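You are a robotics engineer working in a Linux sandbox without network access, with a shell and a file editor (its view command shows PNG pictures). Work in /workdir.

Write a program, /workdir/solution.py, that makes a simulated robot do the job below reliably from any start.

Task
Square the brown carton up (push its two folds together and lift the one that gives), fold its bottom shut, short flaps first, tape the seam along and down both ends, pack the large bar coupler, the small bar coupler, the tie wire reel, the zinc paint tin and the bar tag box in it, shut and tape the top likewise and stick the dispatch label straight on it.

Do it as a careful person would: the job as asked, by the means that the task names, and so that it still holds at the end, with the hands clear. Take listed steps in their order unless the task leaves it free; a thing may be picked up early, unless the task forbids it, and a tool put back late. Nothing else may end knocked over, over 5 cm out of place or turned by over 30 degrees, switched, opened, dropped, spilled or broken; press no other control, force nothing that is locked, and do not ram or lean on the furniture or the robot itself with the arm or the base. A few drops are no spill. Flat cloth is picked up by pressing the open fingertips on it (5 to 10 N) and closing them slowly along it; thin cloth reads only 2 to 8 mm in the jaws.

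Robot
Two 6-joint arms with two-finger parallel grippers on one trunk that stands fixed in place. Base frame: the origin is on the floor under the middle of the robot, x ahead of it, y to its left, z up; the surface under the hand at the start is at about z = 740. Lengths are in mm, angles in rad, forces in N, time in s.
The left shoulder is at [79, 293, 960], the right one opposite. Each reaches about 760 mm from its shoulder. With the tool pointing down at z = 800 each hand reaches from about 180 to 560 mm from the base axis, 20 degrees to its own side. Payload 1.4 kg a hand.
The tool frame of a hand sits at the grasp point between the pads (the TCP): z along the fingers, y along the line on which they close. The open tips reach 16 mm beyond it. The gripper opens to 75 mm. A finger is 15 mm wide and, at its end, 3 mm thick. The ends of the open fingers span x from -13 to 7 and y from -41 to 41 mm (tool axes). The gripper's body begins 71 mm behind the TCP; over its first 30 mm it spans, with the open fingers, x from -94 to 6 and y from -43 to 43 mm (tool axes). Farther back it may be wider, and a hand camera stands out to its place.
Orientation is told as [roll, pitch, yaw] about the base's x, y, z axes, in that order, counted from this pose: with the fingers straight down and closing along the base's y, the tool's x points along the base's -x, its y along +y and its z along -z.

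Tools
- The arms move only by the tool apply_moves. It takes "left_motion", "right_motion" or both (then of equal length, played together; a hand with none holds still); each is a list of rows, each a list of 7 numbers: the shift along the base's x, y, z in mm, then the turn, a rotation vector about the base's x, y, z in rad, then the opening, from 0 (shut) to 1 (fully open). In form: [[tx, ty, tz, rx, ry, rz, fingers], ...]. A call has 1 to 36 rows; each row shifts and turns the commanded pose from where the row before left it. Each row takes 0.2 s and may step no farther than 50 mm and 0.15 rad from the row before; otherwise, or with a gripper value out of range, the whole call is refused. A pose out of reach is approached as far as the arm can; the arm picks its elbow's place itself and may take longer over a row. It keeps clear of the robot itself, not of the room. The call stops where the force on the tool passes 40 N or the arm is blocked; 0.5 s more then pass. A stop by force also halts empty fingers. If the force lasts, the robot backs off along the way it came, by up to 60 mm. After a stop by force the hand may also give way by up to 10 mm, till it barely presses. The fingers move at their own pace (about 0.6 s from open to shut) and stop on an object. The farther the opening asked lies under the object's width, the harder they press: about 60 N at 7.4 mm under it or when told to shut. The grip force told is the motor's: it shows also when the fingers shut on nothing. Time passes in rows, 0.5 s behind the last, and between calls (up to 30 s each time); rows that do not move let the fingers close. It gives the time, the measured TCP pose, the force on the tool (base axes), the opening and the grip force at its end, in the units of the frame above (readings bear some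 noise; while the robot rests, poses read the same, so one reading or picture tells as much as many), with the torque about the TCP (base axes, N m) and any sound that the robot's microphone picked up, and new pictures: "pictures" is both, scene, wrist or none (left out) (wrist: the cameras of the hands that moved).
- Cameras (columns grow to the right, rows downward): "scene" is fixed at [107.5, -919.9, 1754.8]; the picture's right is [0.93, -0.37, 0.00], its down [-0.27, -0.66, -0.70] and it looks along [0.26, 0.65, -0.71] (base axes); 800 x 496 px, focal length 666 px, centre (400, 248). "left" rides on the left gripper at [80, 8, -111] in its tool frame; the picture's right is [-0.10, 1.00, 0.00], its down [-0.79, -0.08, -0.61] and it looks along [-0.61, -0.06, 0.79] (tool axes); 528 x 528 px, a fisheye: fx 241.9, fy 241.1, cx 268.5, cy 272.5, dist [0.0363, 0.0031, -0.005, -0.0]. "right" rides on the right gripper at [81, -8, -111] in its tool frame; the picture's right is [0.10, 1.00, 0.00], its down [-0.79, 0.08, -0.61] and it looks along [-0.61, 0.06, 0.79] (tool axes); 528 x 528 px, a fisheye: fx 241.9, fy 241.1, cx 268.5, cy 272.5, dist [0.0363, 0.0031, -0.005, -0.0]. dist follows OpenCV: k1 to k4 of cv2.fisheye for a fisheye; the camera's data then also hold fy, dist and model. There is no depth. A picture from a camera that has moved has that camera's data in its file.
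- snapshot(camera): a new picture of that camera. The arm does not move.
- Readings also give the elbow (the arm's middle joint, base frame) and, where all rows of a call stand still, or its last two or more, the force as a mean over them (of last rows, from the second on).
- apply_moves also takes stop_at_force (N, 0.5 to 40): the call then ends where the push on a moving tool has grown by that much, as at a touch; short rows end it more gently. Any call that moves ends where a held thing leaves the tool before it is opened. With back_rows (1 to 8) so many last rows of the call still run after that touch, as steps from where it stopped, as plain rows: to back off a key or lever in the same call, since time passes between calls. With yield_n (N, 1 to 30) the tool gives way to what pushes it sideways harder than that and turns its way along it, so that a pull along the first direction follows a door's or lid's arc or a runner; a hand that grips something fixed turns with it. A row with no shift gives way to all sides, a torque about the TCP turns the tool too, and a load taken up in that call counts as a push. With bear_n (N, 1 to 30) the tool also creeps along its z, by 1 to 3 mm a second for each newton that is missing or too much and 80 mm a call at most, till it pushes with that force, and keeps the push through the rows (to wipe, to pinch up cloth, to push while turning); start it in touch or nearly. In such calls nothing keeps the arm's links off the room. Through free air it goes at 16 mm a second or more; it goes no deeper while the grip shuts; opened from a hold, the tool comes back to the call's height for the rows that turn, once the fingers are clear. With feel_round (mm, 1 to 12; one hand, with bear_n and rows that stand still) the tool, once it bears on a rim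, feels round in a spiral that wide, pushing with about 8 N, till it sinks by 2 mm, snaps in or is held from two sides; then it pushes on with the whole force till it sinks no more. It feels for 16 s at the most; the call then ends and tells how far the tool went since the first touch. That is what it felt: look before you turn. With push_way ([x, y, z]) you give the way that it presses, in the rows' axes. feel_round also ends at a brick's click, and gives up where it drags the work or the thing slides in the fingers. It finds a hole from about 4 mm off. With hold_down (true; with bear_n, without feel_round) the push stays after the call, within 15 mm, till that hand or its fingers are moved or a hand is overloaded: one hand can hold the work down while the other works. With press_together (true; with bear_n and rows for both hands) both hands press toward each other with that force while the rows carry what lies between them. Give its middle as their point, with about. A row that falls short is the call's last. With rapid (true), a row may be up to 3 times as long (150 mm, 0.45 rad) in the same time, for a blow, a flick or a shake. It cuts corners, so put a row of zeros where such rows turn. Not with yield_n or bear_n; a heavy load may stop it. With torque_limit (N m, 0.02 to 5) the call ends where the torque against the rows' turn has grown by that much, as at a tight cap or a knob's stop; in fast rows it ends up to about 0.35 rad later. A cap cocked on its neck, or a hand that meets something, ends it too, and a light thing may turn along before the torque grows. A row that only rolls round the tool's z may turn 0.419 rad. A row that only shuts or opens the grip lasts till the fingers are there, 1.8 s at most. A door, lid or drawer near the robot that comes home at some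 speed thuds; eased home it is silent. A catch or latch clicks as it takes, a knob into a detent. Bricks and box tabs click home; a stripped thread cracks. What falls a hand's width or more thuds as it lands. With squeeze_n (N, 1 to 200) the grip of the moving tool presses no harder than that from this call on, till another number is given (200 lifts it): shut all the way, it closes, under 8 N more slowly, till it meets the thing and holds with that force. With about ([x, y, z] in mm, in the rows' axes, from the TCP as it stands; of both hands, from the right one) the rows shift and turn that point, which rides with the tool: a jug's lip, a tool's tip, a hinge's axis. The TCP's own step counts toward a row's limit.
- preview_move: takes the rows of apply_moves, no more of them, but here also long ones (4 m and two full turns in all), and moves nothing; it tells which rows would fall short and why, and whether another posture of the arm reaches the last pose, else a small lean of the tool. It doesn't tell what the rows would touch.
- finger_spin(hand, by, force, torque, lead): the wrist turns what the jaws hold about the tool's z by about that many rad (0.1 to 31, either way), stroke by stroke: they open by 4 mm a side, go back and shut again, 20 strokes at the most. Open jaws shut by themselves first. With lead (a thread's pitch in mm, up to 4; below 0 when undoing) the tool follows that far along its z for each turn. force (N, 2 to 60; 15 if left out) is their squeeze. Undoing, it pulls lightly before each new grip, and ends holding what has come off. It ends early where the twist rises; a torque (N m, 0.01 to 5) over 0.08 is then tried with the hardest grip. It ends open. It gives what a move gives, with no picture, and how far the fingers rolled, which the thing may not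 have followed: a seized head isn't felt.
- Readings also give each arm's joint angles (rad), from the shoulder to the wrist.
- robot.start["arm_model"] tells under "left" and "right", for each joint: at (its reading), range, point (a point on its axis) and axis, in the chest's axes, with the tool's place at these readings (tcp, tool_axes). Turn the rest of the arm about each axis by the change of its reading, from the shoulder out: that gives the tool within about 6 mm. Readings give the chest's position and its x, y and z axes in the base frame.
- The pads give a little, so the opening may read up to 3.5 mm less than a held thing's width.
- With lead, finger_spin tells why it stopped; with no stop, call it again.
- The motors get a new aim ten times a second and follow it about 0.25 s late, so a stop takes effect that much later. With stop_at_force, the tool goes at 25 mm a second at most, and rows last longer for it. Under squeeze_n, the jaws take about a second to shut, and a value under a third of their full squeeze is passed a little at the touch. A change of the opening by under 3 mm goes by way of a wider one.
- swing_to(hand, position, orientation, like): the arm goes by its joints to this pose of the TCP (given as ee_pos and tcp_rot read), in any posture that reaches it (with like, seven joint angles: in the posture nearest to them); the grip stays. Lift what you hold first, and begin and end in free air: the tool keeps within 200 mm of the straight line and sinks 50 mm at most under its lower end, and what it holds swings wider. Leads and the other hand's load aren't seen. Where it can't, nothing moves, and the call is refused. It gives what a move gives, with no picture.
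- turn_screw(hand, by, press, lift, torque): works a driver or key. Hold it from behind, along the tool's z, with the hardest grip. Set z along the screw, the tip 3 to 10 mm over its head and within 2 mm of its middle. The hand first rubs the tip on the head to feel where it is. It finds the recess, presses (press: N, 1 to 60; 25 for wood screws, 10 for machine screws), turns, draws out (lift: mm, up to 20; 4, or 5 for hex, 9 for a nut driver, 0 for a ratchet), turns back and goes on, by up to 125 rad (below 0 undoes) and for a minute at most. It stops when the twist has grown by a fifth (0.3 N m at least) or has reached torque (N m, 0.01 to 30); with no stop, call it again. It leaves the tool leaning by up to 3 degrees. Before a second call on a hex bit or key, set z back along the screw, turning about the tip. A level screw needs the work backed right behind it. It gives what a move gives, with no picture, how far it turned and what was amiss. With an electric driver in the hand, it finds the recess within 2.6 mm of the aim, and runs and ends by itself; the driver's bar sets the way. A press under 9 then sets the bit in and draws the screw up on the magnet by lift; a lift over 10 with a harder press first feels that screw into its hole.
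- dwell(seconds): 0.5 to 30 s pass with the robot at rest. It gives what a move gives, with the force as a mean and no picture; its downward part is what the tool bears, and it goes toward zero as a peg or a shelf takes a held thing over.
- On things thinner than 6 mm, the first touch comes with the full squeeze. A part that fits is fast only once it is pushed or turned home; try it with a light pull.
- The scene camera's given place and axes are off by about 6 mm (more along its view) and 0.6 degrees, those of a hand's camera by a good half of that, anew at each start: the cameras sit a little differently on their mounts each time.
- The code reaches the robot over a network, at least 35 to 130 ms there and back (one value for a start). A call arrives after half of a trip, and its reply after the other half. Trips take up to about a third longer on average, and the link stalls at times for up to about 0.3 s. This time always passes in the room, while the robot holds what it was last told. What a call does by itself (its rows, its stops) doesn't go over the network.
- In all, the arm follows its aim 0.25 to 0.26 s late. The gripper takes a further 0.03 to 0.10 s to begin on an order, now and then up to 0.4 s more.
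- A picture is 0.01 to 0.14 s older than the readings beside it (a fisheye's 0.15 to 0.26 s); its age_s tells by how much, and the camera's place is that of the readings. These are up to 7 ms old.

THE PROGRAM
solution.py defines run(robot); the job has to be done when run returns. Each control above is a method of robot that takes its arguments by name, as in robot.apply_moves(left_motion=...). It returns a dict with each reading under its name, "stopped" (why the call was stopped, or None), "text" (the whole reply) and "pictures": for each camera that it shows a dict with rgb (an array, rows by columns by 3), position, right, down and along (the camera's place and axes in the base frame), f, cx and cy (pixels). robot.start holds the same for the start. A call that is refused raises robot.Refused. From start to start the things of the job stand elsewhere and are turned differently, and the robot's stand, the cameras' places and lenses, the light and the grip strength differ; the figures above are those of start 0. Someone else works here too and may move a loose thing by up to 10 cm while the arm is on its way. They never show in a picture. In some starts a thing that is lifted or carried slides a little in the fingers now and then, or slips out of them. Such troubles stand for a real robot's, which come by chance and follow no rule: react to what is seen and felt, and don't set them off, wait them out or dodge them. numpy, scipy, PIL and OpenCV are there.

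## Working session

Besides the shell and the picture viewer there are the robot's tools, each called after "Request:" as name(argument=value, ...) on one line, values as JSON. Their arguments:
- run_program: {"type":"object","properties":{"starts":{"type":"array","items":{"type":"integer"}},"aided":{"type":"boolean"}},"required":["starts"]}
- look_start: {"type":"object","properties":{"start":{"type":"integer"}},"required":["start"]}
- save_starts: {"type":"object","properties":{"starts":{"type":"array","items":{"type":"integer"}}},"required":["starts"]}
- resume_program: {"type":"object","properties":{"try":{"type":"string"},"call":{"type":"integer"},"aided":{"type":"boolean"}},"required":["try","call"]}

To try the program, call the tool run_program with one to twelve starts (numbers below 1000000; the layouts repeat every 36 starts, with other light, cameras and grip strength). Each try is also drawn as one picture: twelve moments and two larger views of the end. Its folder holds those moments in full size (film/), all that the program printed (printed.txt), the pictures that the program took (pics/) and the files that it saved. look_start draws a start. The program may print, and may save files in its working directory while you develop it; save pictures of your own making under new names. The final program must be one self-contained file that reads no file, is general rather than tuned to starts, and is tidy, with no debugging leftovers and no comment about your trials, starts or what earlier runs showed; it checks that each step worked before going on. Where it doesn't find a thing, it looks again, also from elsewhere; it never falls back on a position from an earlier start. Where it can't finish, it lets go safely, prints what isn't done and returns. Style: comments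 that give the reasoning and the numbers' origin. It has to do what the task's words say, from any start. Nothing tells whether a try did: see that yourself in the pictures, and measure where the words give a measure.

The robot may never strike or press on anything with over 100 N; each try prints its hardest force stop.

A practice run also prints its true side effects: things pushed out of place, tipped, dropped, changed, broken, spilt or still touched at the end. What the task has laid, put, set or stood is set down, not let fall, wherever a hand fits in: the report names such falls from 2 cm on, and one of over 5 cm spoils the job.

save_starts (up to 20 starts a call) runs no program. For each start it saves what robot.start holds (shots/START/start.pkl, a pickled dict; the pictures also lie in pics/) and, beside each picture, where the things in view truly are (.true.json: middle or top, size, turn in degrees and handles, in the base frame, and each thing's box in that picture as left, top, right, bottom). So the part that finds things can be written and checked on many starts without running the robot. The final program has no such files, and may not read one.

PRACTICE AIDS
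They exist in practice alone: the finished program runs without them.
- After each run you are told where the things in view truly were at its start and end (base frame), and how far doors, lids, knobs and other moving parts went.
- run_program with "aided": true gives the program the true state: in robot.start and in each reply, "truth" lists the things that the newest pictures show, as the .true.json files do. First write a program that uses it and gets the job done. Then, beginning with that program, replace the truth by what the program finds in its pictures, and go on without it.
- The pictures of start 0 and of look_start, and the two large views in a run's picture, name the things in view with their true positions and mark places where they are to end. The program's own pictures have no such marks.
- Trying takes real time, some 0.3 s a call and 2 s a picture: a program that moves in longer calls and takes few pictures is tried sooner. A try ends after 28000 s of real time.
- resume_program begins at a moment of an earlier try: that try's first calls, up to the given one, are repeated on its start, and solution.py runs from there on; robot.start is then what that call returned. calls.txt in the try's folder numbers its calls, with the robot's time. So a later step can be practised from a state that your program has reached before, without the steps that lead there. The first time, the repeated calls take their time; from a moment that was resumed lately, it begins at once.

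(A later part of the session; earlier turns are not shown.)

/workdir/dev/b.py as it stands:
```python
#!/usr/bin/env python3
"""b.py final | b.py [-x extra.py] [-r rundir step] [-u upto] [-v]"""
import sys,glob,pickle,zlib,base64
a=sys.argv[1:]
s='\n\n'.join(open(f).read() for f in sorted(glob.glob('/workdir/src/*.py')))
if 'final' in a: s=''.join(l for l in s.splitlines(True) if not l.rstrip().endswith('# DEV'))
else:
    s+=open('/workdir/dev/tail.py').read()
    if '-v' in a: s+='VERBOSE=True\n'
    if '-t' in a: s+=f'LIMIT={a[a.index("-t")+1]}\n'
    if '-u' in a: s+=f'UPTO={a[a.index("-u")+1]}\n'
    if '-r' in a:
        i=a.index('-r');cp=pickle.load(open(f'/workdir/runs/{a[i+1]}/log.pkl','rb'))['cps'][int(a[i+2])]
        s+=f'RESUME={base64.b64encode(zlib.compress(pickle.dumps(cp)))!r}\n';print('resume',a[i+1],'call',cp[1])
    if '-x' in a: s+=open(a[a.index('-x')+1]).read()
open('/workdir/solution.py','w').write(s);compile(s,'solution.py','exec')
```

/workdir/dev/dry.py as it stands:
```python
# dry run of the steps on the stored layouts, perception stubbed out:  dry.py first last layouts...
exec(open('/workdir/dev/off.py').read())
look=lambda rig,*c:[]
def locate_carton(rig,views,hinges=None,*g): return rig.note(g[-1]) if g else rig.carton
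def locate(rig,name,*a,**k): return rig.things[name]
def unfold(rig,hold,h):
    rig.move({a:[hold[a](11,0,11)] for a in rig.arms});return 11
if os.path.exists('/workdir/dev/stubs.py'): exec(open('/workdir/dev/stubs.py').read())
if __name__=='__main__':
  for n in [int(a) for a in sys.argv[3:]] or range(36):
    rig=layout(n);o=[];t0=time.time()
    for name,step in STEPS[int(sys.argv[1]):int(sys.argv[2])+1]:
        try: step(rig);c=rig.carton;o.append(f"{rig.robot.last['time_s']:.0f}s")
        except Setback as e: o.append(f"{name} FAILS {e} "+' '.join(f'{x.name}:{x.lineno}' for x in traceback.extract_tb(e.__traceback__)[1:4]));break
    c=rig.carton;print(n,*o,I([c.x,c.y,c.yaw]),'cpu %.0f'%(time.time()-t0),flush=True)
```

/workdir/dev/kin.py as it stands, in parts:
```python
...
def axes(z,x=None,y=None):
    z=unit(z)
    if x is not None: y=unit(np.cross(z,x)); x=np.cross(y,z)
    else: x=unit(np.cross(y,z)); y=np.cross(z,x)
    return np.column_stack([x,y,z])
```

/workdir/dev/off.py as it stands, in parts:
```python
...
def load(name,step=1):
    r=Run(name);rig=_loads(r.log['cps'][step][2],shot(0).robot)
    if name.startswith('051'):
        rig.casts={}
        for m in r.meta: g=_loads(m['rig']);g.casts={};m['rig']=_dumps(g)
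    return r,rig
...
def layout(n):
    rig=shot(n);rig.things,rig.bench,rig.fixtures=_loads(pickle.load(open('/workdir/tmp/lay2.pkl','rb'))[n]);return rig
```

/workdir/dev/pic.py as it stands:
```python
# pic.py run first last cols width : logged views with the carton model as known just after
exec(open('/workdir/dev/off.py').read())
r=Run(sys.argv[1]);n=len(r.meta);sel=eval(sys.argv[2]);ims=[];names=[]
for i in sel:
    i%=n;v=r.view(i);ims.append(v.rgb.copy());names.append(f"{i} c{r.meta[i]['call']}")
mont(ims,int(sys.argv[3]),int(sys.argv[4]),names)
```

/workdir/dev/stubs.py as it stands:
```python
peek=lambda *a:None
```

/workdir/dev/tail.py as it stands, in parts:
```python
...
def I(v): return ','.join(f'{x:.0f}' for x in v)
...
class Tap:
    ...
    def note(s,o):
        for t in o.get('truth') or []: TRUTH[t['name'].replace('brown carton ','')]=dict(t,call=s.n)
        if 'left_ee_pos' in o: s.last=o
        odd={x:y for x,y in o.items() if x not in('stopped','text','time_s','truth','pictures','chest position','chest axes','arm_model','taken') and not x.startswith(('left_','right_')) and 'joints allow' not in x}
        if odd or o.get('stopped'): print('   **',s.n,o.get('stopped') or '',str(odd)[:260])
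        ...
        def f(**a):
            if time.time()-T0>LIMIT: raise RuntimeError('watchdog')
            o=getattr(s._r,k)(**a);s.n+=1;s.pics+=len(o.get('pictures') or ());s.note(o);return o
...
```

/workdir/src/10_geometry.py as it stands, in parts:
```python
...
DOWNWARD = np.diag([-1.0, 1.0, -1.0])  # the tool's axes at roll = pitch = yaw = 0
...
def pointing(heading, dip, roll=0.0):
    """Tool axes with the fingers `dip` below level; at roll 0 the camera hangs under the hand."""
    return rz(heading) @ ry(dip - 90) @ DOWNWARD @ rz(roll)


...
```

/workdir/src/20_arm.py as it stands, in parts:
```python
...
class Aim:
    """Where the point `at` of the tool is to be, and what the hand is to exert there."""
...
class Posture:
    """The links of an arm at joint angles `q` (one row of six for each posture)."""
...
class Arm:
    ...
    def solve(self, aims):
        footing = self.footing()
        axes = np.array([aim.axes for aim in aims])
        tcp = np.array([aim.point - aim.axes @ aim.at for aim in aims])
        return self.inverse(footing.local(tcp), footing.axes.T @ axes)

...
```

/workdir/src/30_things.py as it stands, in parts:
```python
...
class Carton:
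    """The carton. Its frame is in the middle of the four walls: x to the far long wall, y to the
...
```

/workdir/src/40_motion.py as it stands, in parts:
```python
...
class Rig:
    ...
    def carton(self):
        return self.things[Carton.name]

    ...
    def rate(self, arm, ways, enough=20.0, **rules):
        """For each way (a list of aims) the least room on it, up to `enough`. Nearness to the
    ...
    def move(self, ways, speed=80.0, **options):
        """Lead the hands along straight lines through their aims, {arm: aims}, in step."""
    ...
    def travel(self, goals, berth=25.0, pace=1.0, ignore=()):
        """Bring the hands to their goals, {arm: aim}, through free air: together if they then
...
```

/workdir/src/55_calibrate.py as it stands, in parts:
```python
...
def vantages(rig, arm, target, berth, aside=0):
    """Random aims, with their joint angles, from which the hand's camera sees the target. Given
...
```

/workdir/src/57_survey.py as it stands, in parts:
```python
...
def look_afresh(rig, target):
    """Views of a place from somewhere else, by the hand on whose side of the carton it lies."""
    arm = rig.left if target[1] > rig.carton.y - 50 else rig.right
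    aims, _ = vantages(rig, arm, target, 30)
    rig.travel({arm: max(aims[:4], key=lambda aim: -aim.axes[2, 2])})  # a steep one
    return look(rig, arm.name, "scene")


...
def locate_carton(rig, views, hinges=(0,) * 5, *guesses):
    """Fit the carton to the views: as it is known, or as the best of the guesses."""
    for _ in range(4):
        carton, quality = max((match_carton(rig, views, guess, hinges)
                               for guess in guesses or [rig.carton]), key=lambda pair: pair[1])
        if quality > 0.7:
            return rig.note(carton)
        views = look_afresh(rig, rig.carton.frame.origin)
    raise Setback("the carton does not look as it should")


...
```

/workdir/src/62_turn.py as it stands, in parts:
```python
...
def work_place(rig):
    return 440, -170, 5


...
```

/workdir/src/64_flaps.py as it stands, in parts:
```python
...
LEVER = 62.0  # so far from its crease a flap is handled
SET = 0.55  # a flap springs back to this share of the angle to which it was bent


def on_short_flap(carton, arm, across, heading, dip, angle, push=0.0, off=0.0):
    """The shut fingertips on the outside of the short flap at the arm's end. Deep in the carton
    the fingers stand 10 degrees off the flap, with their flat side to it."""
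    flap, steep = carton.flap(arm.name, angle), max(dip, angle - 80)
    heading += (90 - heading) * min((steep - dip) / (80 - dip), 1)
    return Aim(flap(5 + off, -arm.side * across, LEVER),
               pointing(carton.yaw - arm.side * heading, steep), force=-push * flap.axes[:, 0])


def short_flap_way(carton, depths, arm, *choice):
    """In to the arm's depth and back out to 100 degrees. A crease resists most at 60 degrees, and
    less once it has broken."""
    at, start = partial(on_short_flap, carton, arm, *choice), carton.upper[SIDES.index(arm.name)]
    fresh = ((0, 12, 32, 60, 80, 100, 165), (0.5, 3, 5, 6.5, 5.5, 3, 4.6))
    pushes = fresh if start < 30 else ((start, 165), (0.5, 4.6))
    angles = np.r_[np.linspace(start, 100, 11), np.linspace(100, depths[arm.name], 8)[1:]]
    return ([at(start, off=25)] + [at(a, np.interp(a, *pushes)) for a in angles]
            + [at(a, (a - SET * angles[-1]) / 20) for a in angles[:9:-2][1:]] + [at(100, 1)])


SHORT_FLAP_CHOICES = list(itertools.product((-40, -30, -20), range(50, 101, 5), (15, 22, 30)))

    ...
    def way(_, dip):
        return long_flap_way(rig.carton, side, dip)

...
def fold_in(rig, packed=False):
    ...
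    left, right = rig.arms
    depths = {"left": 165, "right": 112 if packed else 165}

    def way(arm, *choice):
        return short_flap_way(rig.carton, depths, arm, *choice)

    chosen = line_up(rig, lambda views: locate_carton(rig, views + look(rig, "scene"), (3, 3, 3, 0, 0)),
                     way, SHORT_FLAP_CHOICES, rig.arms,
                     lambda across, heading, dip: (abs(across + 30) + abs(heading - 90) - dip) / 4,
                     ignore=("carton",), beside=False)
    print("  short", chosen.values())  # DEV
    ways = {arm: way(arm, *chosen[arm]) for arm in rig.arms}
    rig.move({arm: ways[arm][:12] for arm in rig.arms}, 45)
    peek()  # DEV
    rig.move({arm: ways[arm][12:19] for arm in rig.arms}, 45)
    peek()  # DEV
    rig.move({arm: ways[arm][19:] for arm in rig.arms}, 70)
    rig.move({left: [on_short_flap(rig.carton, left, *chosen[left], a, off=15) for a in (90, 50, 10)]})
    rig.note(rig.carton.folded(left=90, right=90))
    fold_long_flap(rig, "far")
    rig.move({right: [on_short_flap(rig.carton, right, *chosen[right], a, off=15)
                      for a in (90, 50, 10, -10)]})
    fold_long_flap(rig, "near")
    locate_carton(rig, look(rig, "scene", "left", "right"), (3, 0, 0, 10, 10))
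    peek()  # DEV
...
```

```bash
cd /workdir; cat > tmp/t.py <<'E'
exec(open('/workdir/dev/dry.py').read().split("if __name__")[0])
rig=layout(2)
for pl in((440,-170,5),(452,-162,8),(430,-150,5),(410,-150,0)):
  c=rig.note(Carton(*pl,False,90))
  for arm,ch in((rig.left,(-30,80,30)),(rig.right,(-30,65,30))):
    w=short_flap_way(c,{'left':165,'right':165},arm,*ch)
    print(pl,arm.name,I(rig.rate(arm,[[a] for a in w],ignore=('carton',),beside=False)))
    q,s=arm.solve(w);i=s.argmin();print('   ',i,np.round(q[i]*100),s[i])
E
python3 tmp/t.py
```

```text
(440, -170, 5) left 20,20,20,20,20,20,20,20,20,20,20,20,20,20,20,20,20,14,-283,20,20,20,20
    18 [ 86. 125.  24. 158. 152. -62.] -0.18871607908033963
(440, -170, 5) right 12,20,20,20,20,20,20,20,20,20,20,20,20,20,20,20,20,20,20,20,20,20,20
    0 [ -45.   36.  154.  142.   53. -176.] 0.11807460924287927
(452, -162, 8) left 20,20,20,20,20,20,20,20,20,20,20,20,20,20,20,20,20,14,-290,20,20,20,20
    18 [ 84. 126.  24. 157. 152. -59.] -0.19526281043359398
(452, -162, 8) right 6,19,20,20,20,20,20,20,20,20,20,20,20,20,20,20,20,20,20,20,20,20,20
    0 [ -40.   45.  140.  147.   53. -178.] 0.06492748825850381
(430, -150, 5) left 20,20,20,20,20,20,20,20,20,20,20,20,20,20,20,20,20,20,5,20,20,20,20
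    18 [ 85. 106.  62. 140. 152. -63.] 0.13863347949424454
(430, -150, 5) right 20,20,20,20,20,20,20,20,20,20,20,20,20,20,20,20,20,20,20,20,20,20,20
    0 [ -41.   27.  165.  132.   53. -168.] 0.2132459260722861
(410, -150, 0) left 20,20,20,20,20,20,20,20,20,20,20,20,20,20,20,20,20,20,13,20,20,20,20
    18 [ 87.  97.  79. 132. 151. -70.] 0.2162750648962828
(410, -150, 0) right 20,20,20,20,20,20,20,20,20,20,20,20,20,20,20,20,20,20,20,20,20,20,20
    0 [ -45.    8.  187.  121.   52. -159.] 0.32881010408608335
```

```bash
cd /workdir; sed -i 's/max(dip, angle - 80)/max(dip, angle - 82)/; s/(80 - dip), 1)/(75 - dip), 1)/; s/165/160/g; s/stand 10 degrees/stand 8 degrees/' src/64_flaps.py; sed -i 's/return 440, -170, 5/return 430, -155, 5/' src/62_turn.py; python3 dev/dry.py 1 3 0 1 2 | grep -v carry;  python3 dev/b.py -v -r 054_start2 2
```

```text
  short dict_values([(-30, 90, 30), (-30, 60, 30)])
  long far (0,)
  long near (0,)
0 24s 39s 91s 430,-155,5 cpu 3
  short dict_values([(-30, 90, 30), (-30, 60, 30)])
  long far (0,)
  long near (0,)
1 24s 38s 89s 430,-155,5 cpu 2
  short dict_values([(-30, 90, 30), (-30, 60, 30)])
  long far (0,)
  long near (0,)
2 24s 40s 93s 430,-155,5 cpu 3
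resume 054_start2 call 56
```

Request:
resume_program(try="054_start2", call=56, aided=true)

```text
start 2: the program ran to its end; ended at 147 s after 40 calls; force stops 0; side effects: wk carton back bottom is still touched; wk carton front top is still touched; picture: runs/056_start2/film.png
truly, at the start (base frame, mm): brown carton middle [410.0, -145.0, 742.0], turned -90.0 degrees; large bar coupler middle [311.0, 214.0, 756.0], turned -173.0 degrees; brown carton inside top [365.0, -145.0, 828.0], turned -90.0 degrees; small bar coupler middle [423.0, 61.0, 753.0], turned 125.0 degrees; tie wire reel middle [285.0, 31.0, 755.0], turned -175.0 degrees; zinc paint tin middle [405.0, 250.0, 760.0], turned 73.0 degrees; bar tag box middle [418.0, 147.0, 755.0], turned -172.0 degrees; dispatch label middle [555.0, 70.0, 815.0], turned -90.0 degrees; brown carton left bottom flap middle [320.0, -110.0, 749.0], turned to 0.0 degrees (shut 90.0, open 0.0); brown carton front bottom flap middle [316.0, -145.0, 742.0], turned to 0.0 degrees (shut 90.0, open 0.0); brown carton left wall middle [410.0, -110.0, 749.0], turned to 2.0 degrees (shut 90.0, open 0.0); brown carton left top flap middle [500.0, -110.0, 749.0], turned to 0.0 degrees (shut 90.0, open 0.0); brown carton back bottom flap middle [316.0, -315.0, 752.0], turned to 0.0 degrees (shut 90.0, open 0.0); brown carton front top flap middle [504.0, -145.0, 742.0], turned to 0.0 degrees (shut 90.0, open 0.0); brown carton back wall middle [410.0, -315.0, 752.0], turned to 178.0 degrees (shut 90.0, open 0.0); brown carton back top flap middle [504.0, -315.0, 752.0], turned to 0.0 degrees (shut 90.0, open 0.0)
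truly, at the end (base frame, mm): brown carton middle [155.0, -42.0, 882.0], turned -35.0 degrees; large bar coupler middle [311.0, 214.0, 756.0], turned -173.0 degrees; brown carton inside top [226.0, -71.0, 942.0], turned -35.0 degrees; small bar coupler middle [423.0, 61.0, 753.0], turned 125.0 degrees; tie wire reel middle [260.0, 66.0, 755.0], turned 174.0 degrees; zinc paint tin middle [405.0, 250.0, 760.0], turned 73.0 degrees; bar tag box middle [418.0, 147.0, 755.0], turned -172.0 degrees; dispatch label middle [555.0, 70.0, 815.0], turned -90.0 degrees; brown carton back bottom flap middle [331.0, -94.0, 1003.0], turned to -46.0 degrees (shut 90.0, open 0.0); brown carton left bottom flap middle [182.0, -65.0, 1009.0], turned to 61.0 degrees (shut 90.0, open 0.0); brown carton right bottom flap middle [278.0, -143.0, 876.0], turned to 36.6 degrees (shut 90.0, open 0.0); brown carton back wall middle [310.0, -24.0, 956.0], turned to 95.1 degrees (shut 90.0, open 0.0); brown carton left wall middle [170.0, 11.0, 1014.0], turned to 84.9 degrees (shut 90.0, open 0.0); brown carton right wall middle [295.0, -77.0, 824.0], turned to 84.9 degrees (shut 90.0, open 0.0); brown carton back top flap middle [316.0, 62.0, 920.0], turned to 1.7 degrees (shut 90.0, open 0.0); brown carton left top flap middle [177.0, 94.0, 980.0], turned to -0.0 degrees (shut 90.0, open 0.0)
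truly, parts that move: brown carton left bottom flap turns from 90 (shut) to 0 (open) degrees: 0 at the start, 0 to 110.9 on the way, 61 at the end; brown carton front bottom flap turns from 90 (shut) to 0 (open) degrees: 0 at the start, -2.6 to 10.2 on the way, 0.7 at the end; brown carton left wall turns from 90 (shut) to 0 (open) degrees: 2 at the start, 2 to 95.2 on the way, 84.9 at the end; brown carton left top flap turns from 90 (shut) to 0 (open) degrees: 0 at the start, 0 to 0 on the way, -0 at the end; brown carton back bottom flap turns from 90 (shut) to 0 (open) degrees: 0 at the start, -75.6 to 0 on the way, -46 at the end; brown carton front top flap turns from 90 (shut) to 0 (open) degrees: 0 at the start, -19.3 to 0.9 on the way, -4.4 at the end; brown carton back wall turns from 90 (shut) to 0 (open) degrees: 178 at the start, 84.8 to 178 on the way, 95.1 at the end; brown carton back top flap turns from 90 (shut) to 0 (open) degrees: 0 at the start, 0 to 1.7 on the way, 1.7 at the end
```

```bash
cd /workdir; dev/o | tail -n +10
```

```text
 62 carry r at 439,-277,971 lag -2,3,0 0,0,1 F 2,-5,-1 gap 0.0
      truth [330.0, -169.0, 915.0] -86.0 95 bbf=0 fbf=0 lbf=4 rbf=2 btf=0 ftf=0? ltf=0 rtf=-0 bw=89 lw=91 rw=91
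 64 carry l at 417,1,935 lag 0,1,-2 -0,0,0 F -0,-0,-1 gap 0.0
 64 carry r at 443,-309,938 lag -1,1,1 0,-0,-0 F -1,2,-0 gap 0.0
  match 0.65 0.17 449 [ 442.8 -171.9   25.3   79.7   -0.    -0.    -0.    -0. ] [ 0.8 -1.5  2.3 -0.4]
  match 0.93 0.83 479 [ 423.6 -153.9    3.    96.2   -0.    -0.     0.    -0. ] [-0.3  1.6  0.5  0.5]
      truth [338.0, -167.0, 876.0] -87.0 90 bbf=0 fbf=0 lbf=2 rbf=2 btf=0? ftf=0? ltf=0 rtf=-0 bw=86 lw=94 rw=94
== 3 fold call 68 t 102.7 pics 7 cpu 4 wall 42
  match 0.94 0.86 377 [ 423.6 -152.5    2.5   96.1    0.9    1.3    0.    -0. ] [ 1.   2.8 -0.9  0.3]
  short dict_values([(-30, 90, 30), (-30, 65, 30)])
 73 fold_in l at 401,-101,931 lag 3,-4,13 -1,-1,-0 F 0,-1,5 gap 0.0
 73 fold_in r at 408,-221,953 lag 18,-4,35 2,-6,-1 F -2,-9,17 gap 0.0
      truth [350.0, -147.0, 876.0] -88.0 90 bbf=0 fbf=3 lbf=88 rbf=62 btf=0? ftf=-7 ltf=0 rtf=-0 bw=92 lw=88 rw=88
 75 fold_in l at 419,-75,901 lag 26,-14,34 -6,-6,1 F 5,-3,11 gap 0.0
 75 fold_in r at 419,-279,921 lag 24,-26,54 -4,-9,-3 F -3,-4,28 gap 0.0
      truth [362.0, -143.0, 872.0] -85.0 89 bbf=-0 fbf=10 lbf=111 rbf=64 btf=0? ftf=-19 ltf=0 rtf=-0 bw=92 lw=88 rw=88
 77 fold_in l at 395,-95,914 lag -2,2,-4 1,1,0 F -1,0,-1 gap 0.0
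 77 fold_in r at 407,-222,933 lag 16,-4,15 -1,-6,-0 F 0,-1,2 gap 0.0
 78 fold_in l at 388,-25,987 lag 1,1,-1 -0,0,0 F -0,-1,0 gap 0.0
  match 0.84 0.64 287 [ 436.4 -102.4    4.3   88.6   90.    90.    -4.    -4.6] [ 3.6  2.7 -0.1 -1. ]
  match 0.64 0.04 334 [ 285.4 -111.3  -18.9   89.9   90.    90.    -2.5   -2.8] [ 0.2  3.6 -1.3  0. ]
  match 0.62 0.09 290 [ 341.7 -140.8  -27.3   98.5   90.    90.     0.8   -1.7] [-1.5 -8.3  1.5  0.1]
  match 0.72 0.22 306 [282.6 -20.7   8.1  92.7  90.   90.    1.6   1.4] [-4.3  5.2 -3.1 -1. ]
SETBACK the carton does not look as it should ['fold_in:1793', 'fold_long_flap:1754', 'line_up:1445', '<lambda>:1754', 'locate_carton:1420']
 93  l at 295,-72,1097 lag 8,-9,11 -2,-3,-1 F 2,-2,2 gap 2.6
 93  r at 392,-221,921 lag 1,-4,4 -1,-0,-1 F 0,-1,0 gap 0.0
      truth [155.0, -42.0, 882.0] -35.0 60 bbf=-46 fbf=1? lbf=61 rbf=37 btf=2 ftf=-4? ltf=-0 rtf=-1? bw=95 lw=85 rw=85
07:43
```

```bash
cd /workdir; python3 dev/pic.py 056_start2 "[7,8,10,11]" 4 400
```

```text
(no output)
```

View /workdir/tmp/a.png

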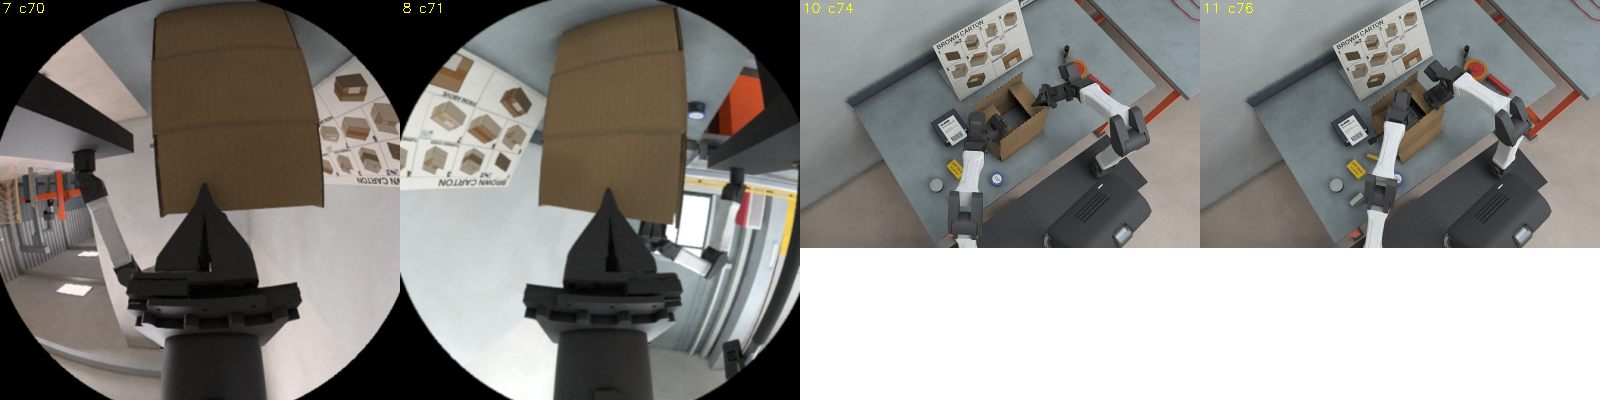

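```bash
cd /workdir; cat > tmp/t.py <<'E'
exec(open('/workdir/dev/dry.py').read().split("if __name__")[0])
rig=layout(2)
ig=('carton upper left','carton upper right')
for pl in((430,-155,5),(430,-155,-5)):
  c=rig.note(Carton(*pl,False,90))
  for arm in rig.arms:
    chs=list(itertools.product((-30,-20,-10,0,10,20),range(50,101,5),(15,22,30,38,45)))
    ws=[short_flap_way(c,{'left':160,'right':160},arm,*ch) for ch in chs]
    s=rig.rate(arm,ws,ignore=ig,beside=False)
    for ac in(-30,-20,-10,0,10,20):
        i=max((i for i in range(len(chs)) if chs[i][0]==ac),key=lambda i:s[i])
        print(pl,arm.name,chs[i],I(rig.rate(arm,[[a] for a in ws[i]],ignore=ig,beside=False)))
E
python3 tmp/t.py
```

```text
(430, -155, 5) left (-30, 80, 15) 20,20,20,20,20,20,20,17,12,5,4,2,3,3,3,3,3,2,1,3,3,3,2
(430, -155, 5) left (-20, 70, 45) 20,20,20,20,20,20,17,9,3,2,2,2,2,2,2,2,2,2,1,2,2,2,2
(430, -155, 5) left (-10, 60, 45) 20,20,20,20,20,20,17,11,6,4,4,4,4,4,4,2,1,1,1,1,4,4,4
(430, -155, 5) left (0, 50, 38) 20,20,20,20,20,16,10,5,3,3,3,3,3,3,4,2,1,1,1,1,4,3,3
(430, -155, 5) left (10, 50, 15) 20,20,20,20,17,9,4,1,1,1,1,3,5,3,2,2,2,2,-141,2,2,5,3
(430, -155, 5) left (20, 50, 15) 20,20,20,20,20,16,12,11,11,11,11,5,5,3,2,2,2,2,-236,2,2,5,5
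(430, -155, 5) right (-30, 75, 45) 4,11,14,18,20,18,14,6,-1,-4,-4,-4,-4,-4,-3,1,2,2,1,2,-3,-4,-4
(430, -155, 5) right (-20, 70, 45) 14,20,20,20,20,20,17,9,3,2,2,2,2,2,2,2,2,2,1,2,2,2,2
(430, -155, 5) right (-10, 60, 45) 20,20,20,20,20,20,17,11,6,4,4,4,4,4,4,2,1,1,1,1,4,4,4
(430, -155, 5) right (0, 50, 38) 20,20,20,20,20,16,10,5,3,3,3,3,3,3,4,2,1,1,1,1,4,3,3
(430, -155, 5) right (10, 50, 22) 20,20,20,20,17,9,5,3,3,3,3,3,5,4,3,2,2,2,1,2,3,5,3
(430, -155, 5) right (20, 50, 15) 20,20,20,20,20,16,12,11,11,11,11,5,5,3,2,2,2,2,1,2,2,5,5
(430, -155, -5) left (-30, 80, 15) 20,20,20,20,20,20,20,17,12,5,4,2,3,3,3,3,3,2,1,3,3,3,2
(430, -155, -5) left (-20, 70, 45) 20,20,20,20,20,20,17,9,3,2,2,2,2,2,2,2,2,2,1,2,2,2,2
(430, -155, -5) left (-10, 50, 15) 20,20,20,20,13,3,-5,-15,-15,-15,-15,-17,-8,1,2,2,2,2,-123,2,2,-8,-17
(430, -155, -5) left (0, 50, 15) 20,20,20,20,13,4,-4,-9,-9,-9,-9,-7,2,3,2,2,2,2,-238,2,2,2,-7
(430, -155, -5) left (10, 50, 15) 20,20,20,20,17,9,4,1,1,1,1,3,5,3,2,2,2,2,-303,2,2,5,3
(430, -155, -5) left (20, 50, 15) 20,20,20,20,20,16,12,11,11,11,11,5,5,3,2,2,2,-203,-371,2,2,5,5
(430, -155, -5) right (-30, 85, 45) 6,14,17,20,20,20,20,15,8,6,6,6,6,7,3,3,3,2,1,3,3,6,6
(430, -155, -5) right (-20, 70, 45) 20,20,20,20,20,20,17,9,3,2,2,2,2,2,2,2,2,2,1,2,2,2,2
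(430, -155, -5) right (-10, 60, 45) 20,20,20,20,20,20,17,11,6,4,4,4,4,4,4,2,1,1,1,1,4,4,4
(430, -155, -5) right (0, 50, 38) 20,20,20,20,20,16,10,5,3,3,3,3,3,3,4,2,1,1,1,1,4,3,3
(430, -155, -5) right (10, 50, 22) 20,20,20,20,17,9,5,3,3,3,3,3,5,4,3,2,2,2,1,2,3,5,3
(430, -155, -5) right (20, 50, 15) 20,20,20,20,20,16,12,11,11,11,11,5,5,3,2,2,2,2,1,2,2,5,5
```

```bash
cd /workdir; python3 - <<'E'
p='/workdir/src/64_flaps.py';s=open(p).read()
a=s.index('def on_short_flap');b=s.index('def short_flap_way')
s=s[:a]+'''def on_short_flap(carton, arm, heading, dip, slant, angle, push=0.0, off=0.0):
    """The shut fingertips on the short flap at the arm's end, 30 mm short of its middle, where
    the far long flap passes them. As the flap goes down the fingers get steeper, to stay within
    `slant` of its normal, and come round to face it with their flat side."""
    flap, steep = carton.flap(arm.name, angle), np.clip(angle - slant, dip, 78)
    return Aim(flap(5 + off, 30 * arm.side, LEVER),
               pointing(carton.yaw - arm.side * np.interp(steep, (dip, 62), (heading, 90)), steep),
               force=-push * flap.axes[:, 0])


'''+s[b:]
s=s.replace("product((-40, -30, -20), range(50, 101, 5), (15, 22, 30))","product(range(50, 101, 5), (15, 22, 30, 38), (30, 45, 60, 82))")
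s=s.replace("""lambda across, heading, dip: (abs(across + 30) + abs(heading - 90) - dip) / 4,
                     ignore=("carton",), beside=False)""","""lambda heading, dip, slant: (abs(heading - 90) + abs(dip - 30) + slant / 2) / 8,
                     ignore=ENDS, beside=False)""")
s=s.replace("SET = 0.55","ENDS = (\"carton left\", \"carton right\", \"carton upper left\", \"carton upper right\")\nSET = 0.55")
open(p,'w').write(s)
p='/workdir/src/57_survey.py';s=open(p).read()
s=s.replace('''    aims, _ = vantages(rig, arm, target, 30)
    rig.travel({arm: max(aims[:4], key=lambda aim: -aim.axes[2, 2])})  # a steep one
''','''    aims, _ = vantages(rig, arm, target, 60)  # things are not where they should be: keep well off
    rig.travel({arm: max(aims[:4], key=lambda aim: -aim.axes[2, 2])}, 55)  # a steep one
''')
s=s.replace('''            return rig.note(carton)
        views = look_afresh''','''            return rig.note(carton)
        if quality > 0.45:
            rig.note(carton)
        views = look_afresh''')
open(p,'w').write(s)
E
cat > tmp/t.py <<'E'
exec(open('/workdir/dev/dry.py').read().split("if __name__")[0])
rig=layout(2)
for pl in((430,-155,5),(430,-155,-5),(430,-155,15)):
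  c=rig.note(Carton(*pl,False,90))
  for arm in rig.arms:
    chs=SHORT_FLAP_CHOICES
    ws=[short_flap_way(c,{'left':160,'right':160},arm,*ch) for ch in chs]
    s=rig.rate(arm,ws,ignore=ENDS,beside=False);i=s.argmax()
    print(pl,arm.name,chs[i],I(rig.rate(arm,[[a] for a in ws[i]],ignore=ENDS,beside=False)))
E
python3 tmp/t.py; python3 dev/dry.py 1 3 2 | grep -v carry;  python3 dev/b.py -v -r 056_start2 3
```

```text
(430, -155, 5) left (90, 15, 82) 20,20,20,20,20,20,20,20,20,19,17,14,11,11,11,11,11,11,11,11,11,11,14
(430, -155, 5) right (65, 22, 30) 9,20,20,20,18,10,4,2,-2,4,10,11,11,11,11,11,11,11,11,11,11,11,11
(430, -155, -5) left (90, 15, 82) 20,20,20,20,20,20,20,20,20,19,17,14,11,11,11,11,11,11,11,11,11,11,14
(430, -155, -5) right (75, 22, 30) 7,20,20,20,20,20,14,11,5,7,10,11,11,11,11,11,11,11,11,11,11,11,11
(430, -155, 15) left (90, 15, 82) 20,20,20,20,20,20,20,20,20,19,17,14,11,11,11,11,11,11,11,11,11,11,14
(430, -155, 15) right (50, 15, 30) 20,20,20,14,5,-5,-8,-5,-8,2,10,11,11,11,11,11,11,11,11,11,11,11,11
2 24s 40s fold FAILS the right hand has no room (-2 mm at best) fold_in:86 line_up:9 best:137 430,-155,5 cpu 3
resume 056_start2 call 68
```

```bash
cd /workdir; python3 - <<'E'
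p='/workdir/src/64_flaps.py';s=open(p).read()
s=s.replace('''angle, push=0.0, off=0.0):
    """The shut fingertips on the short flap at the arm's end, 30 mm short of its middle, where
    the far long flap passes them. As the flap goes down the fingers get steeper, to stay within
    `slant` of its normal, and come round to face it with their flat side."""''','''angle, push=0.0, off=0.0, nearer=6.0):
    """The shut fingertips on the short flap at the arm's end. As the flap goes down the fingers
    get steeper, to stay within `slant` of its normal, and turn their flat side to it."""''')
s=s.replace("30 * arm.side, LEVER","nearer * arm.side, LEVER").replace("[at(100, 1)])","[at(100, 1), at(100, 1, nearer=36)])")
s=s.replace('''"""In to the arm's depth and back out to 100 degrees. A crease resists most at 60 degrees, and
    less once it has broken."""''','''"""In to the arm's depth, back out to 100 degrees, and out of the far long flap's way.
    A crease resists most at 60 degrees, and less once it has broken."""''')
s=s.replace("rig.move({arm: ways[arm][19:] for arm in rig.arms}, 70)","rig.move({left: ways[left][19:-1], right: ways[right][19:]}, 70)")
open(p,'w').write(s)
E
python3 tmp/t.py; python3 dev/dry.py 1 3 2 | grep -v carry;  python3 dev/b.py -v -r 056_start2 3
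```

```text
(430, -155, 5) left (95, 15, 82) 20,20,20,20,20,20,20,20,20,20,20,20,20,20,20,20,20,20,12,20,20,20,20,14
(430, -155, 5) right (55, 15, 30) 20,20,20,20,20,10,6,10,18,20,20,20,20,20,20,20,20,20,20,20,20,20,20,5
(430, -155, -5) left (50, 15, 82) 20,20,20,20,13,3,-5,-12,-15,-15,-15,-12,-2,9,19,20,20,16,-202,20,19,-2,-12,-15
(430, -155, -5) right (55, 15, 30) 20,20,20,20,20,10,6,10,18,20,20,20,20,20,20,20,20,20,20,20,20,20,20,5
(430, -155, 15) left (100, 15, 82) 20,20,20,20,20,20,20,20,20,20,20,20,20,20,20,20,20,20,19,20,20,20,20,19
(430, -155, 15) right (55, 15, 30) 9,20,20,20,20,10,6,10,18,17,16,20,20,20,20,20,20,20,20,20,20,20,20,5
  short dict_values([(100, 30, 82), (70, 30, 30)])
  long far (0,)
  long near (0,)
2 24s 40s 95s 430,-155,5 cpu 3
resume 056_start2 call 68
```

Request:
resume_program(try="056_start2", call=68, aided=true)

```text
start 2: the program ran to its end; ended at 106 s after 3 calls; force stops 0; side effects: none; picture: runs/057_start2/film.png
truly, at the start (base frame, mm): brown carton middle [410.0, -145.0, 742.0], turned -90.0 degrees; large bar coupler middle [311.0, 214.0, 756.0], turned -173.0 degrees; brown carton inside top [365.0, -145.0, 828.0], turned -90.0 degrees; small bar coupler middle [423.0, 61.0, 753.0], turned 125.0 degrees; tie wire reel middle [285.0, 31.0, 755.0], turned -175.0 degrees; zinc paint tin middle [405.0, 250.0, 760.0], turned 73.0 degrees; bar tag box middle [418.0, 147.0, 755.0], turned -172.0 degrees; dispatch label middle [555.0, 70.0, 815.0], turned -90.0 degrees; brown carton left bottom flap middle [320.0, -110.0, 749.0], turned to 0.0 degrees (shut 90.0, open 0.0); brown carton front bottom flap middle [316.0, -145.0, 742.0], turned to 0.0 degrees (shut 90.0, open 0.0); brown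 carton left wall middle [410.0, -110.0, 749.0], turned to 2.0 degrees (shut 90.0, open 0.0); brown carton left top flap middle [500.0, -110.0, 749.0], turned to 0.0 degrees (shut 90.0, open 0.0); brown carton back bottom flap middle [316.0, -315.0, 752.0], turned to 0.0 degrees (shut 90.0, open 0.0); brown carton front top flap middle [504.0, -145.0, 742.0], turned to 0.0 degrees (shut 90.0, open 0.0); brown carton back wall middle [410.0, -315.0, 752.0], turned to 178.0 degrees (shut 90.0, open 0.0); brown carton back top flap middle [504.0, -315.0, 752.0], turned to 0.0 degrees (shut 90.0, open 0.0)
truly, at the end (base frame, mm): brown carton middle [338.0, -167.0, 876.0], turned -87.0 degrees; brown carton inside top [424.0, -162.0, 921.0], turned -87.0 degrees; small bar coupler middle [423.0, 61.0, 753.0], turned 125.0 degrees; tie wire reel middle [285.0, 31.0, 755.0], turned -175.0 degrees; zinc paint tin middle [405.0, 250.0, 760.0], turned 73.0 degrees; bar tag box middle [418.0, 147.0, 755.0], turned -172.0 degrees; dispatch label middle [555.0, 70.0, 815.0], turned -90.0 degrees; brown carton right bottom flap middle [430.0, -276.0, 966.0], turned to 1.5 degrees (shut 90.0, open 0.0); brown carton left bottom flap middle [417.0, -35.0, 966.0], turned to 1.5 degrees (shut 90.0, open 0.0); brown carton left wall middle [417.0, -34.0, 876.0], turned to 94.3 degrees (shut 90.0, open 0.0); brown carton right wall middle [431.0, -277.0, 876.0], turned to 94.3 degrees (shut 90.0, open 0.0); brown carton left top flap middle [417.0, -34.0, 787.0], turned to 0.0 degrees (shut 90.0, open 0.0); brown carton right top flap middle [431.0, -277.0, 787.0], turned to -0.0 degrees (shut 90.0, open 0.0); brown carton front bottom flap middle [338.0, -167.0, 970.0], turned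 to 0.3 degrees (shut 90.0, open 0.0); brown carton back bottom flap middle [510.0, -144.0, 970.0], turned to 0.0 degrees (shut 90.0, open 0.0); brown carton back wall middle [510.0, -144.0, 876.0], turned to 85.7 degrees (shut 90.0, open 0.0)
truly, parts that move: brown carton left bottom flap turns from 90 (shut) to 0 (open) degrees: 0 at the start, 0 to 4.5 on the way, 1.5 at the end; brown carton front bottom flap turns from 90 (shut) to 0 (open) degrees: 0 at the start, 0 to 0.3 on the way, 0.3 at the end; brown carton left wall turns from 90 (shut) to 0 (open) degrees: 2 at the start, 2 to 94.3 on the way, 94.3 at the end; brown carton left top flap turns from 90 (shut) to 0 (open) degrees: 0 at the start, 0 to 0 on the way, 0 at the end; brown carton back bottom flap turns from 90 (shut) to 0 (open) degrees: 0 at the start, 0 to 0 on the way, 0 at the end; brown carton front top flap turns from 90 (shut) to 0 (open) degrees: 0 at the start, 0 to 0 on the way, 0 at the end; brown carton back wall turns from 90 (shut) to 0 (open) degrees: 178 at the start, 85.7 to 178 on the way, 85.7 at the end; brown carton back top flap turns from 90 (shut) to 0 (open) degrees: 0 at the start, 0 to 0 on the way, 0 at the end
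```

```bash
cd /workdir; dev/o
```

```text
# 057_start2
== 3 fold call 68 t 104.8 pics 0 cpu 0 wall 0
SETBACK the right hand has no room (-2 mm at best) ['fold_in:1783', 'line_up:1444', 'best:630']
 68  l at 417,1,935 lag 0,1,-2 -0,0,0 F 0,0,1 gap 0.0
 68  r at 443,-309,938 lag -1,1,1 0,-0,-0 F 0,1,0 gap 0.0
      truth [338.0, -167.0, 876.0] -87.0 90 bbf=0 fbf=0 lbf=2 rbf=2 btf=0? ftf=0? ltf=0 rtf=-0 bw=86 lw=94 rw=94
07:45
```

```bash
cd /workdir; python3 - <<'E'
p='/workdir/src/64_flaps.py';s=open(p).read()
s=s.replace("nearer=36","nearer=30").replace("(30, 45, 60, 82))","(15, 30, 45, 60, 82))").replace("ignore=ENDS, beside=False)","least=-8, ignore=ENDS, beside=False)")
open(p,'w').write(s)
p='/workdir/dev/dry.py';s=open(p).read()
s=s.replace("for n in [int(a) for a in sys.argv[3:]] or range(36):\n    rig=layout(n);","for n in sys.argv[3:] or range(36):\n    rig=checkpoint(n,int(sys.argv[1])) if '_' in str(n) else layout(int(n));")
open(p,'w').write(s)
open('/workdir/dev/off.py','a').write('''def checkpoint(name,step):
    global RIG
    rig=load(name,step)[1];f=rig.robot._r
    for a in rig.arms:
        p=Posture(a.side,a.sent[None]);f.o[a.name+'_ee_pos']=p.tcp[0];f.o[a.name+'_tcp_rot']=Rotation.from_matrix(p.axes[0]@DOWNWARD).as_euler('xyz')
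    RIG=rig;return rig
''')
E
python3 dev/dry.py 3 3 056_start2;  python3 dev/b.py -v -r 056_start2 3
```

```text
  short dict_values([(90, 30, 82), (70, 30, 15)])
  long far (0,)
  long near (0,)
056_start2 54s 424,-154,3 cpu 2
resume 056_start2 call 68
```

Request:
resume_program(try="056_start2", call=68, aided=true)

```text
start 2: the program ran to its end; ended at 167 s after 35 calls; force stops 0; side effects: none; picture: runs/058_start2/film.png
truly, at the start (base frame, mm): brown carton middle [410.0, -145.0, 742.0], turned -90.0 degrees; large bar coupler middle [311.0, 214.0, 756.0], turned -173.0 degrees; brown carton inside top [365.0, -145.0, 828.0], turned -90.0 degrees; small bar coupler middle [423.0, 61.0, 753.0], turned 125.0 degrees; tie wire reel middle [285.0, 31.0, 755.0], turned -175.0 degrees; zinc paint tin middle [405.0, 250.0, 760.0], turned 73.0 degrees; bar tag box middle [418.0, 147.0, 755.0], turned -172.0 degrees; dispatch label middle [555.0, 70.0, 815.0], turned -90.0 degrees; brown carton left bottom flap middle [320.0, -110.0, 749.0], turned to 0.0 degrees (shut 90.0, open 0.0); brown carton front bottom flap middle [316.0, -145.0, 742.0], turned to 0.0 degrees (shut 90.0, open 0.0); brown carton left wall middle [410.0, -110.0, 749.0], turned to 2.0 degrees (shut 90.0, open 0.0); brown carton left top flap middle [500.0, -110.0, 749.0], turned to 0.0 degrees (shut 90.0, open 0.0); brown carton back bottom flap middle [316.0, -315.0, 752.0], turned to 0.0 degrees (shut 90.0, open 0.0); brown carton front top flap middle [504.0, -145.0, 742.0], turned to 0.0 degrees (shut 90.0, open 0.0); brown carton back wall middle [410.0, -315.0, 752.0], turned to 178.0 degrees (shut 90.0, open 0.0); brown carton back top flap middle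 [504.0, -315.0, 752.0], turned to 0.0 degrees (shut 90.0, open 0.0)
truly, at the end (base frame, mm): brown carton middle [329.0, -153.0, 876.0], turned -89.0 degrees; large bar coupler middle [311.0, 214.0, 756.0], turned -173.0 degrees; brown carton inside top [416.0, -151.0, 921.0], turned -89.0 degrees; small bar coupler middle [423.0, 61.0, 753.0], turned 125.0 degrees; tie wire reel middle [285.0, 31.0, 755.0], turned -175.0 degrees; zinc paint tin middle [405.0, 250.0, 760.0], turned 73.0 degrees; bar tag box middle [418.0, 147.0, 755.0], turned -172.0 degrees; dispatch label middle [555.0, 70.0, 815.0], turned -90.0 degrees; brown carton left bottom flap middle [413.0, -75.0, 923.0], turned to 90.2 degrees (shut 90.0, open 0.0); brown carton right bottom flap middle [420.0, -233.0, 923.0], turned to 90.4 degrees (shut 90.0, open 0.0); brown carton left wall middle [414.0, -32.0, 876.0], turned to 87.7 degrees (shut 90.0, open 0.0); brown carton right wall middle [419.0, -276.0, 876.0], turned to 87.7 degrees (shut 90.0, open 0.0); brown carton front bottom flap middle [359.0, -152.0, 959.0], turned to 42.4 degrees (shut 90.0, open 0.0); brown carton back bottom flap middle [475.0, -156.0, 960.0], turned to 41.1 degrees (shut 90.0, open 0.0); brown carton left top flap middle [414.0, -32.0, 787.0], turned to 0.0 degrees (shut 90.0, open 0.0); brown carton right top flap middle [419.0, -276.0, 787.0], turned to -0.0 degrees (shut 90.0, open 0.0)
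truly, parts that move: brown carton left bottom flap turns from 90 (shut) to 0 (open) degrees: 0 at the start, 0 to 170 on the way, 90.2 at the end; brown carton front bottom flap turns from 90 (shut) to 0 (open) degrees: 0 at the start, 0 to 84.1 on the way, 42.4 at the end; brown carton left wall turns from 90 (shut) to 0 (open) degrees: 2 at the start, 2 to 94.3 on the way, 87.7 at the end; brown carton left top flap turns from 90 (shut) to 0 (open) degrees: 0 at the start, 0 to 0 on the way, 0 at the end; brown carton back bottom flap turns from 90 (shut) to 0 (open) degrees: 0 at the start, -0.2 to 82.8 on the way, 41.1 at the end; brown carton front top flap turns from 90 (shut) to 0 (open) degrees: 0 at the start, -0.2 to 1.5 on the way, 1.2 at the end; brown carton back wall turns from 90 (shut) to 0 (open) degrees: 178 at the start, 85.7 to 178 on the way, 92.3 at the end; brown carton back top flap turns from 90 (shut) to 0 (open) degrees: 0 at the start, 0 to 0 on the way, 0 at the end
```

```bash
cd /workdir; dev/o
```

```text
# 058_start2
== 3 fold call 68 t 104.8 pics 0 cpu 0 wall 0
  match 0.95 0.88 358 [ 423.3 -152.8    2.9   97.1    0.3    0.7    0.    -0. ] [-0.4  1.1 -0.1  0.9]
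  short dict_values([(90, 30, 82), (70, 30, 15)])
 73 fold_in l at 420,-93,920 lag -1,-0,3 -0,0,-0 F -0,-0,4 gap 0.0
 73 fold_in r at 414,-212,919 lag 1,3,1 -0,-1,0 F -1,1,2 gap 0.0
      truth [336.0, -158.0, 876.0] -87.0 90 bbf=0 fbf=0 lbf=99 rbf=97 btf=0? ftf=0? ltf=0 rtf=-0 bw=88 lw=92 rw=92
 75 fold_in l at 409,-48,863 lag -6,10,-4 2,1,0 F -2,-2,-1 gap 0.0
 75 fold_in r at 420,-256,866 lag 1,-6,-1 -1,-0,0 F -1,4,0 gap 0.0
      truth [333.0, -158.0, 876.0] -86.0 90 bbf=0 fbf=0 lbf=170 rbf=169 btf=0? ftf=0? ltf=0 rtf=-0 bw=90 lw=90 rw=90
 77 fold_in l at 421,-90,912 lag -1,3,-5 1,1,0 F 0,-1,-0 gap 0.0
 77 fold_in r at 391,-216,917 lag 2,3,-0 0,-0,0 F 2,-1,1 gap 0.0
 78 fold_in l at 411,-21,987 lag 1,2,-1 0,0,0 F 0,-0,-1 gap 0.0
  match 0.91 0.88 299 [ 417.4 -152.1    2.4   89.9   90.    90.    -1.    -0.1] [ 3.5  4.   1.2 -2.5]
  long far (0,)
 82 fold_long_flap l at 499,-57,991 lag -1,-1,2 0,0,-0 F -0,0,1 gap 44.5
 84 fold_long_flap l at 436,-60,935 lag -3,-1,-1 0,-1,-1 F 0,-1,6 gap 2.8
      truth [331.0, -154.0, 876.0] -88.0 90 bbf=83 fbf=0 lbf=90 rbf=100 btf=0? ftf=1 ltf=0 rtf=-0 bw=90 lw=90 rw=90
 86 fold_long_flap l at 456,-58,973 lag -0,0,2 -0,-0,-0 F -0,-1,-1 gap 2.8
 88 fold_long_flap l at 454,-2,970 lag -0,2,-1 0,0,0 F 2,-1,-2 gap 25.7
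 89 fold_in r at 417,-305,982 lag -1,-1,1 -0,-0,0 F -1,0,1 gap 0.0
  match 0.92 0.87 317 [ 416.6 -151.4    0.8   89.    90.    90.     0.1   45.8] [-2.4 -3.  -1.2 -0.9]
  long near (0,)
 93 fold_long_flap l at 328,-59,989 lag -1,-0,0 0,0,-0 F 0,0,1 gap 44.7
 95 fold_long_flap l at 390,-57,932 lag 0,2,-4 1,3,0 F -2,0,7 gap 2.8
      truth [328.0, -154.0, 876.0] -89.0 90 bbf=41 fbf=84 lbf=90 rbf=90 btf=0? ftf=2 ltf=0 rtf=-0 bw=92 lw=88 rw=88
 97 fold_long_flap l at 373,-58,970 lag 1,1,-1 -0,0,0 F 0,0,2 gap 2.6
 99 fold_long_flap l at 373,-3,970 lag 1,1,-1 0,-0,0 F 1,0,-0 gap 25.6
  match 0.92 0.83 549 [ 416.9 -151.9    0.    89.1   90.    90.    42.    42.1] [ 0.6 -2.8 -0.   0.8]
      truth [329.0, -153.0, 876.0] -89.0 90 bbf=41 fbf=42 lbf=90 rbf=90 btf=0? ftf=1? ltf=0 rtf=-0 bw=92? lw=88 rw=88
== 4 END call 103 t 165.7 pics 15 cpu 6 wall 81
07:47
```

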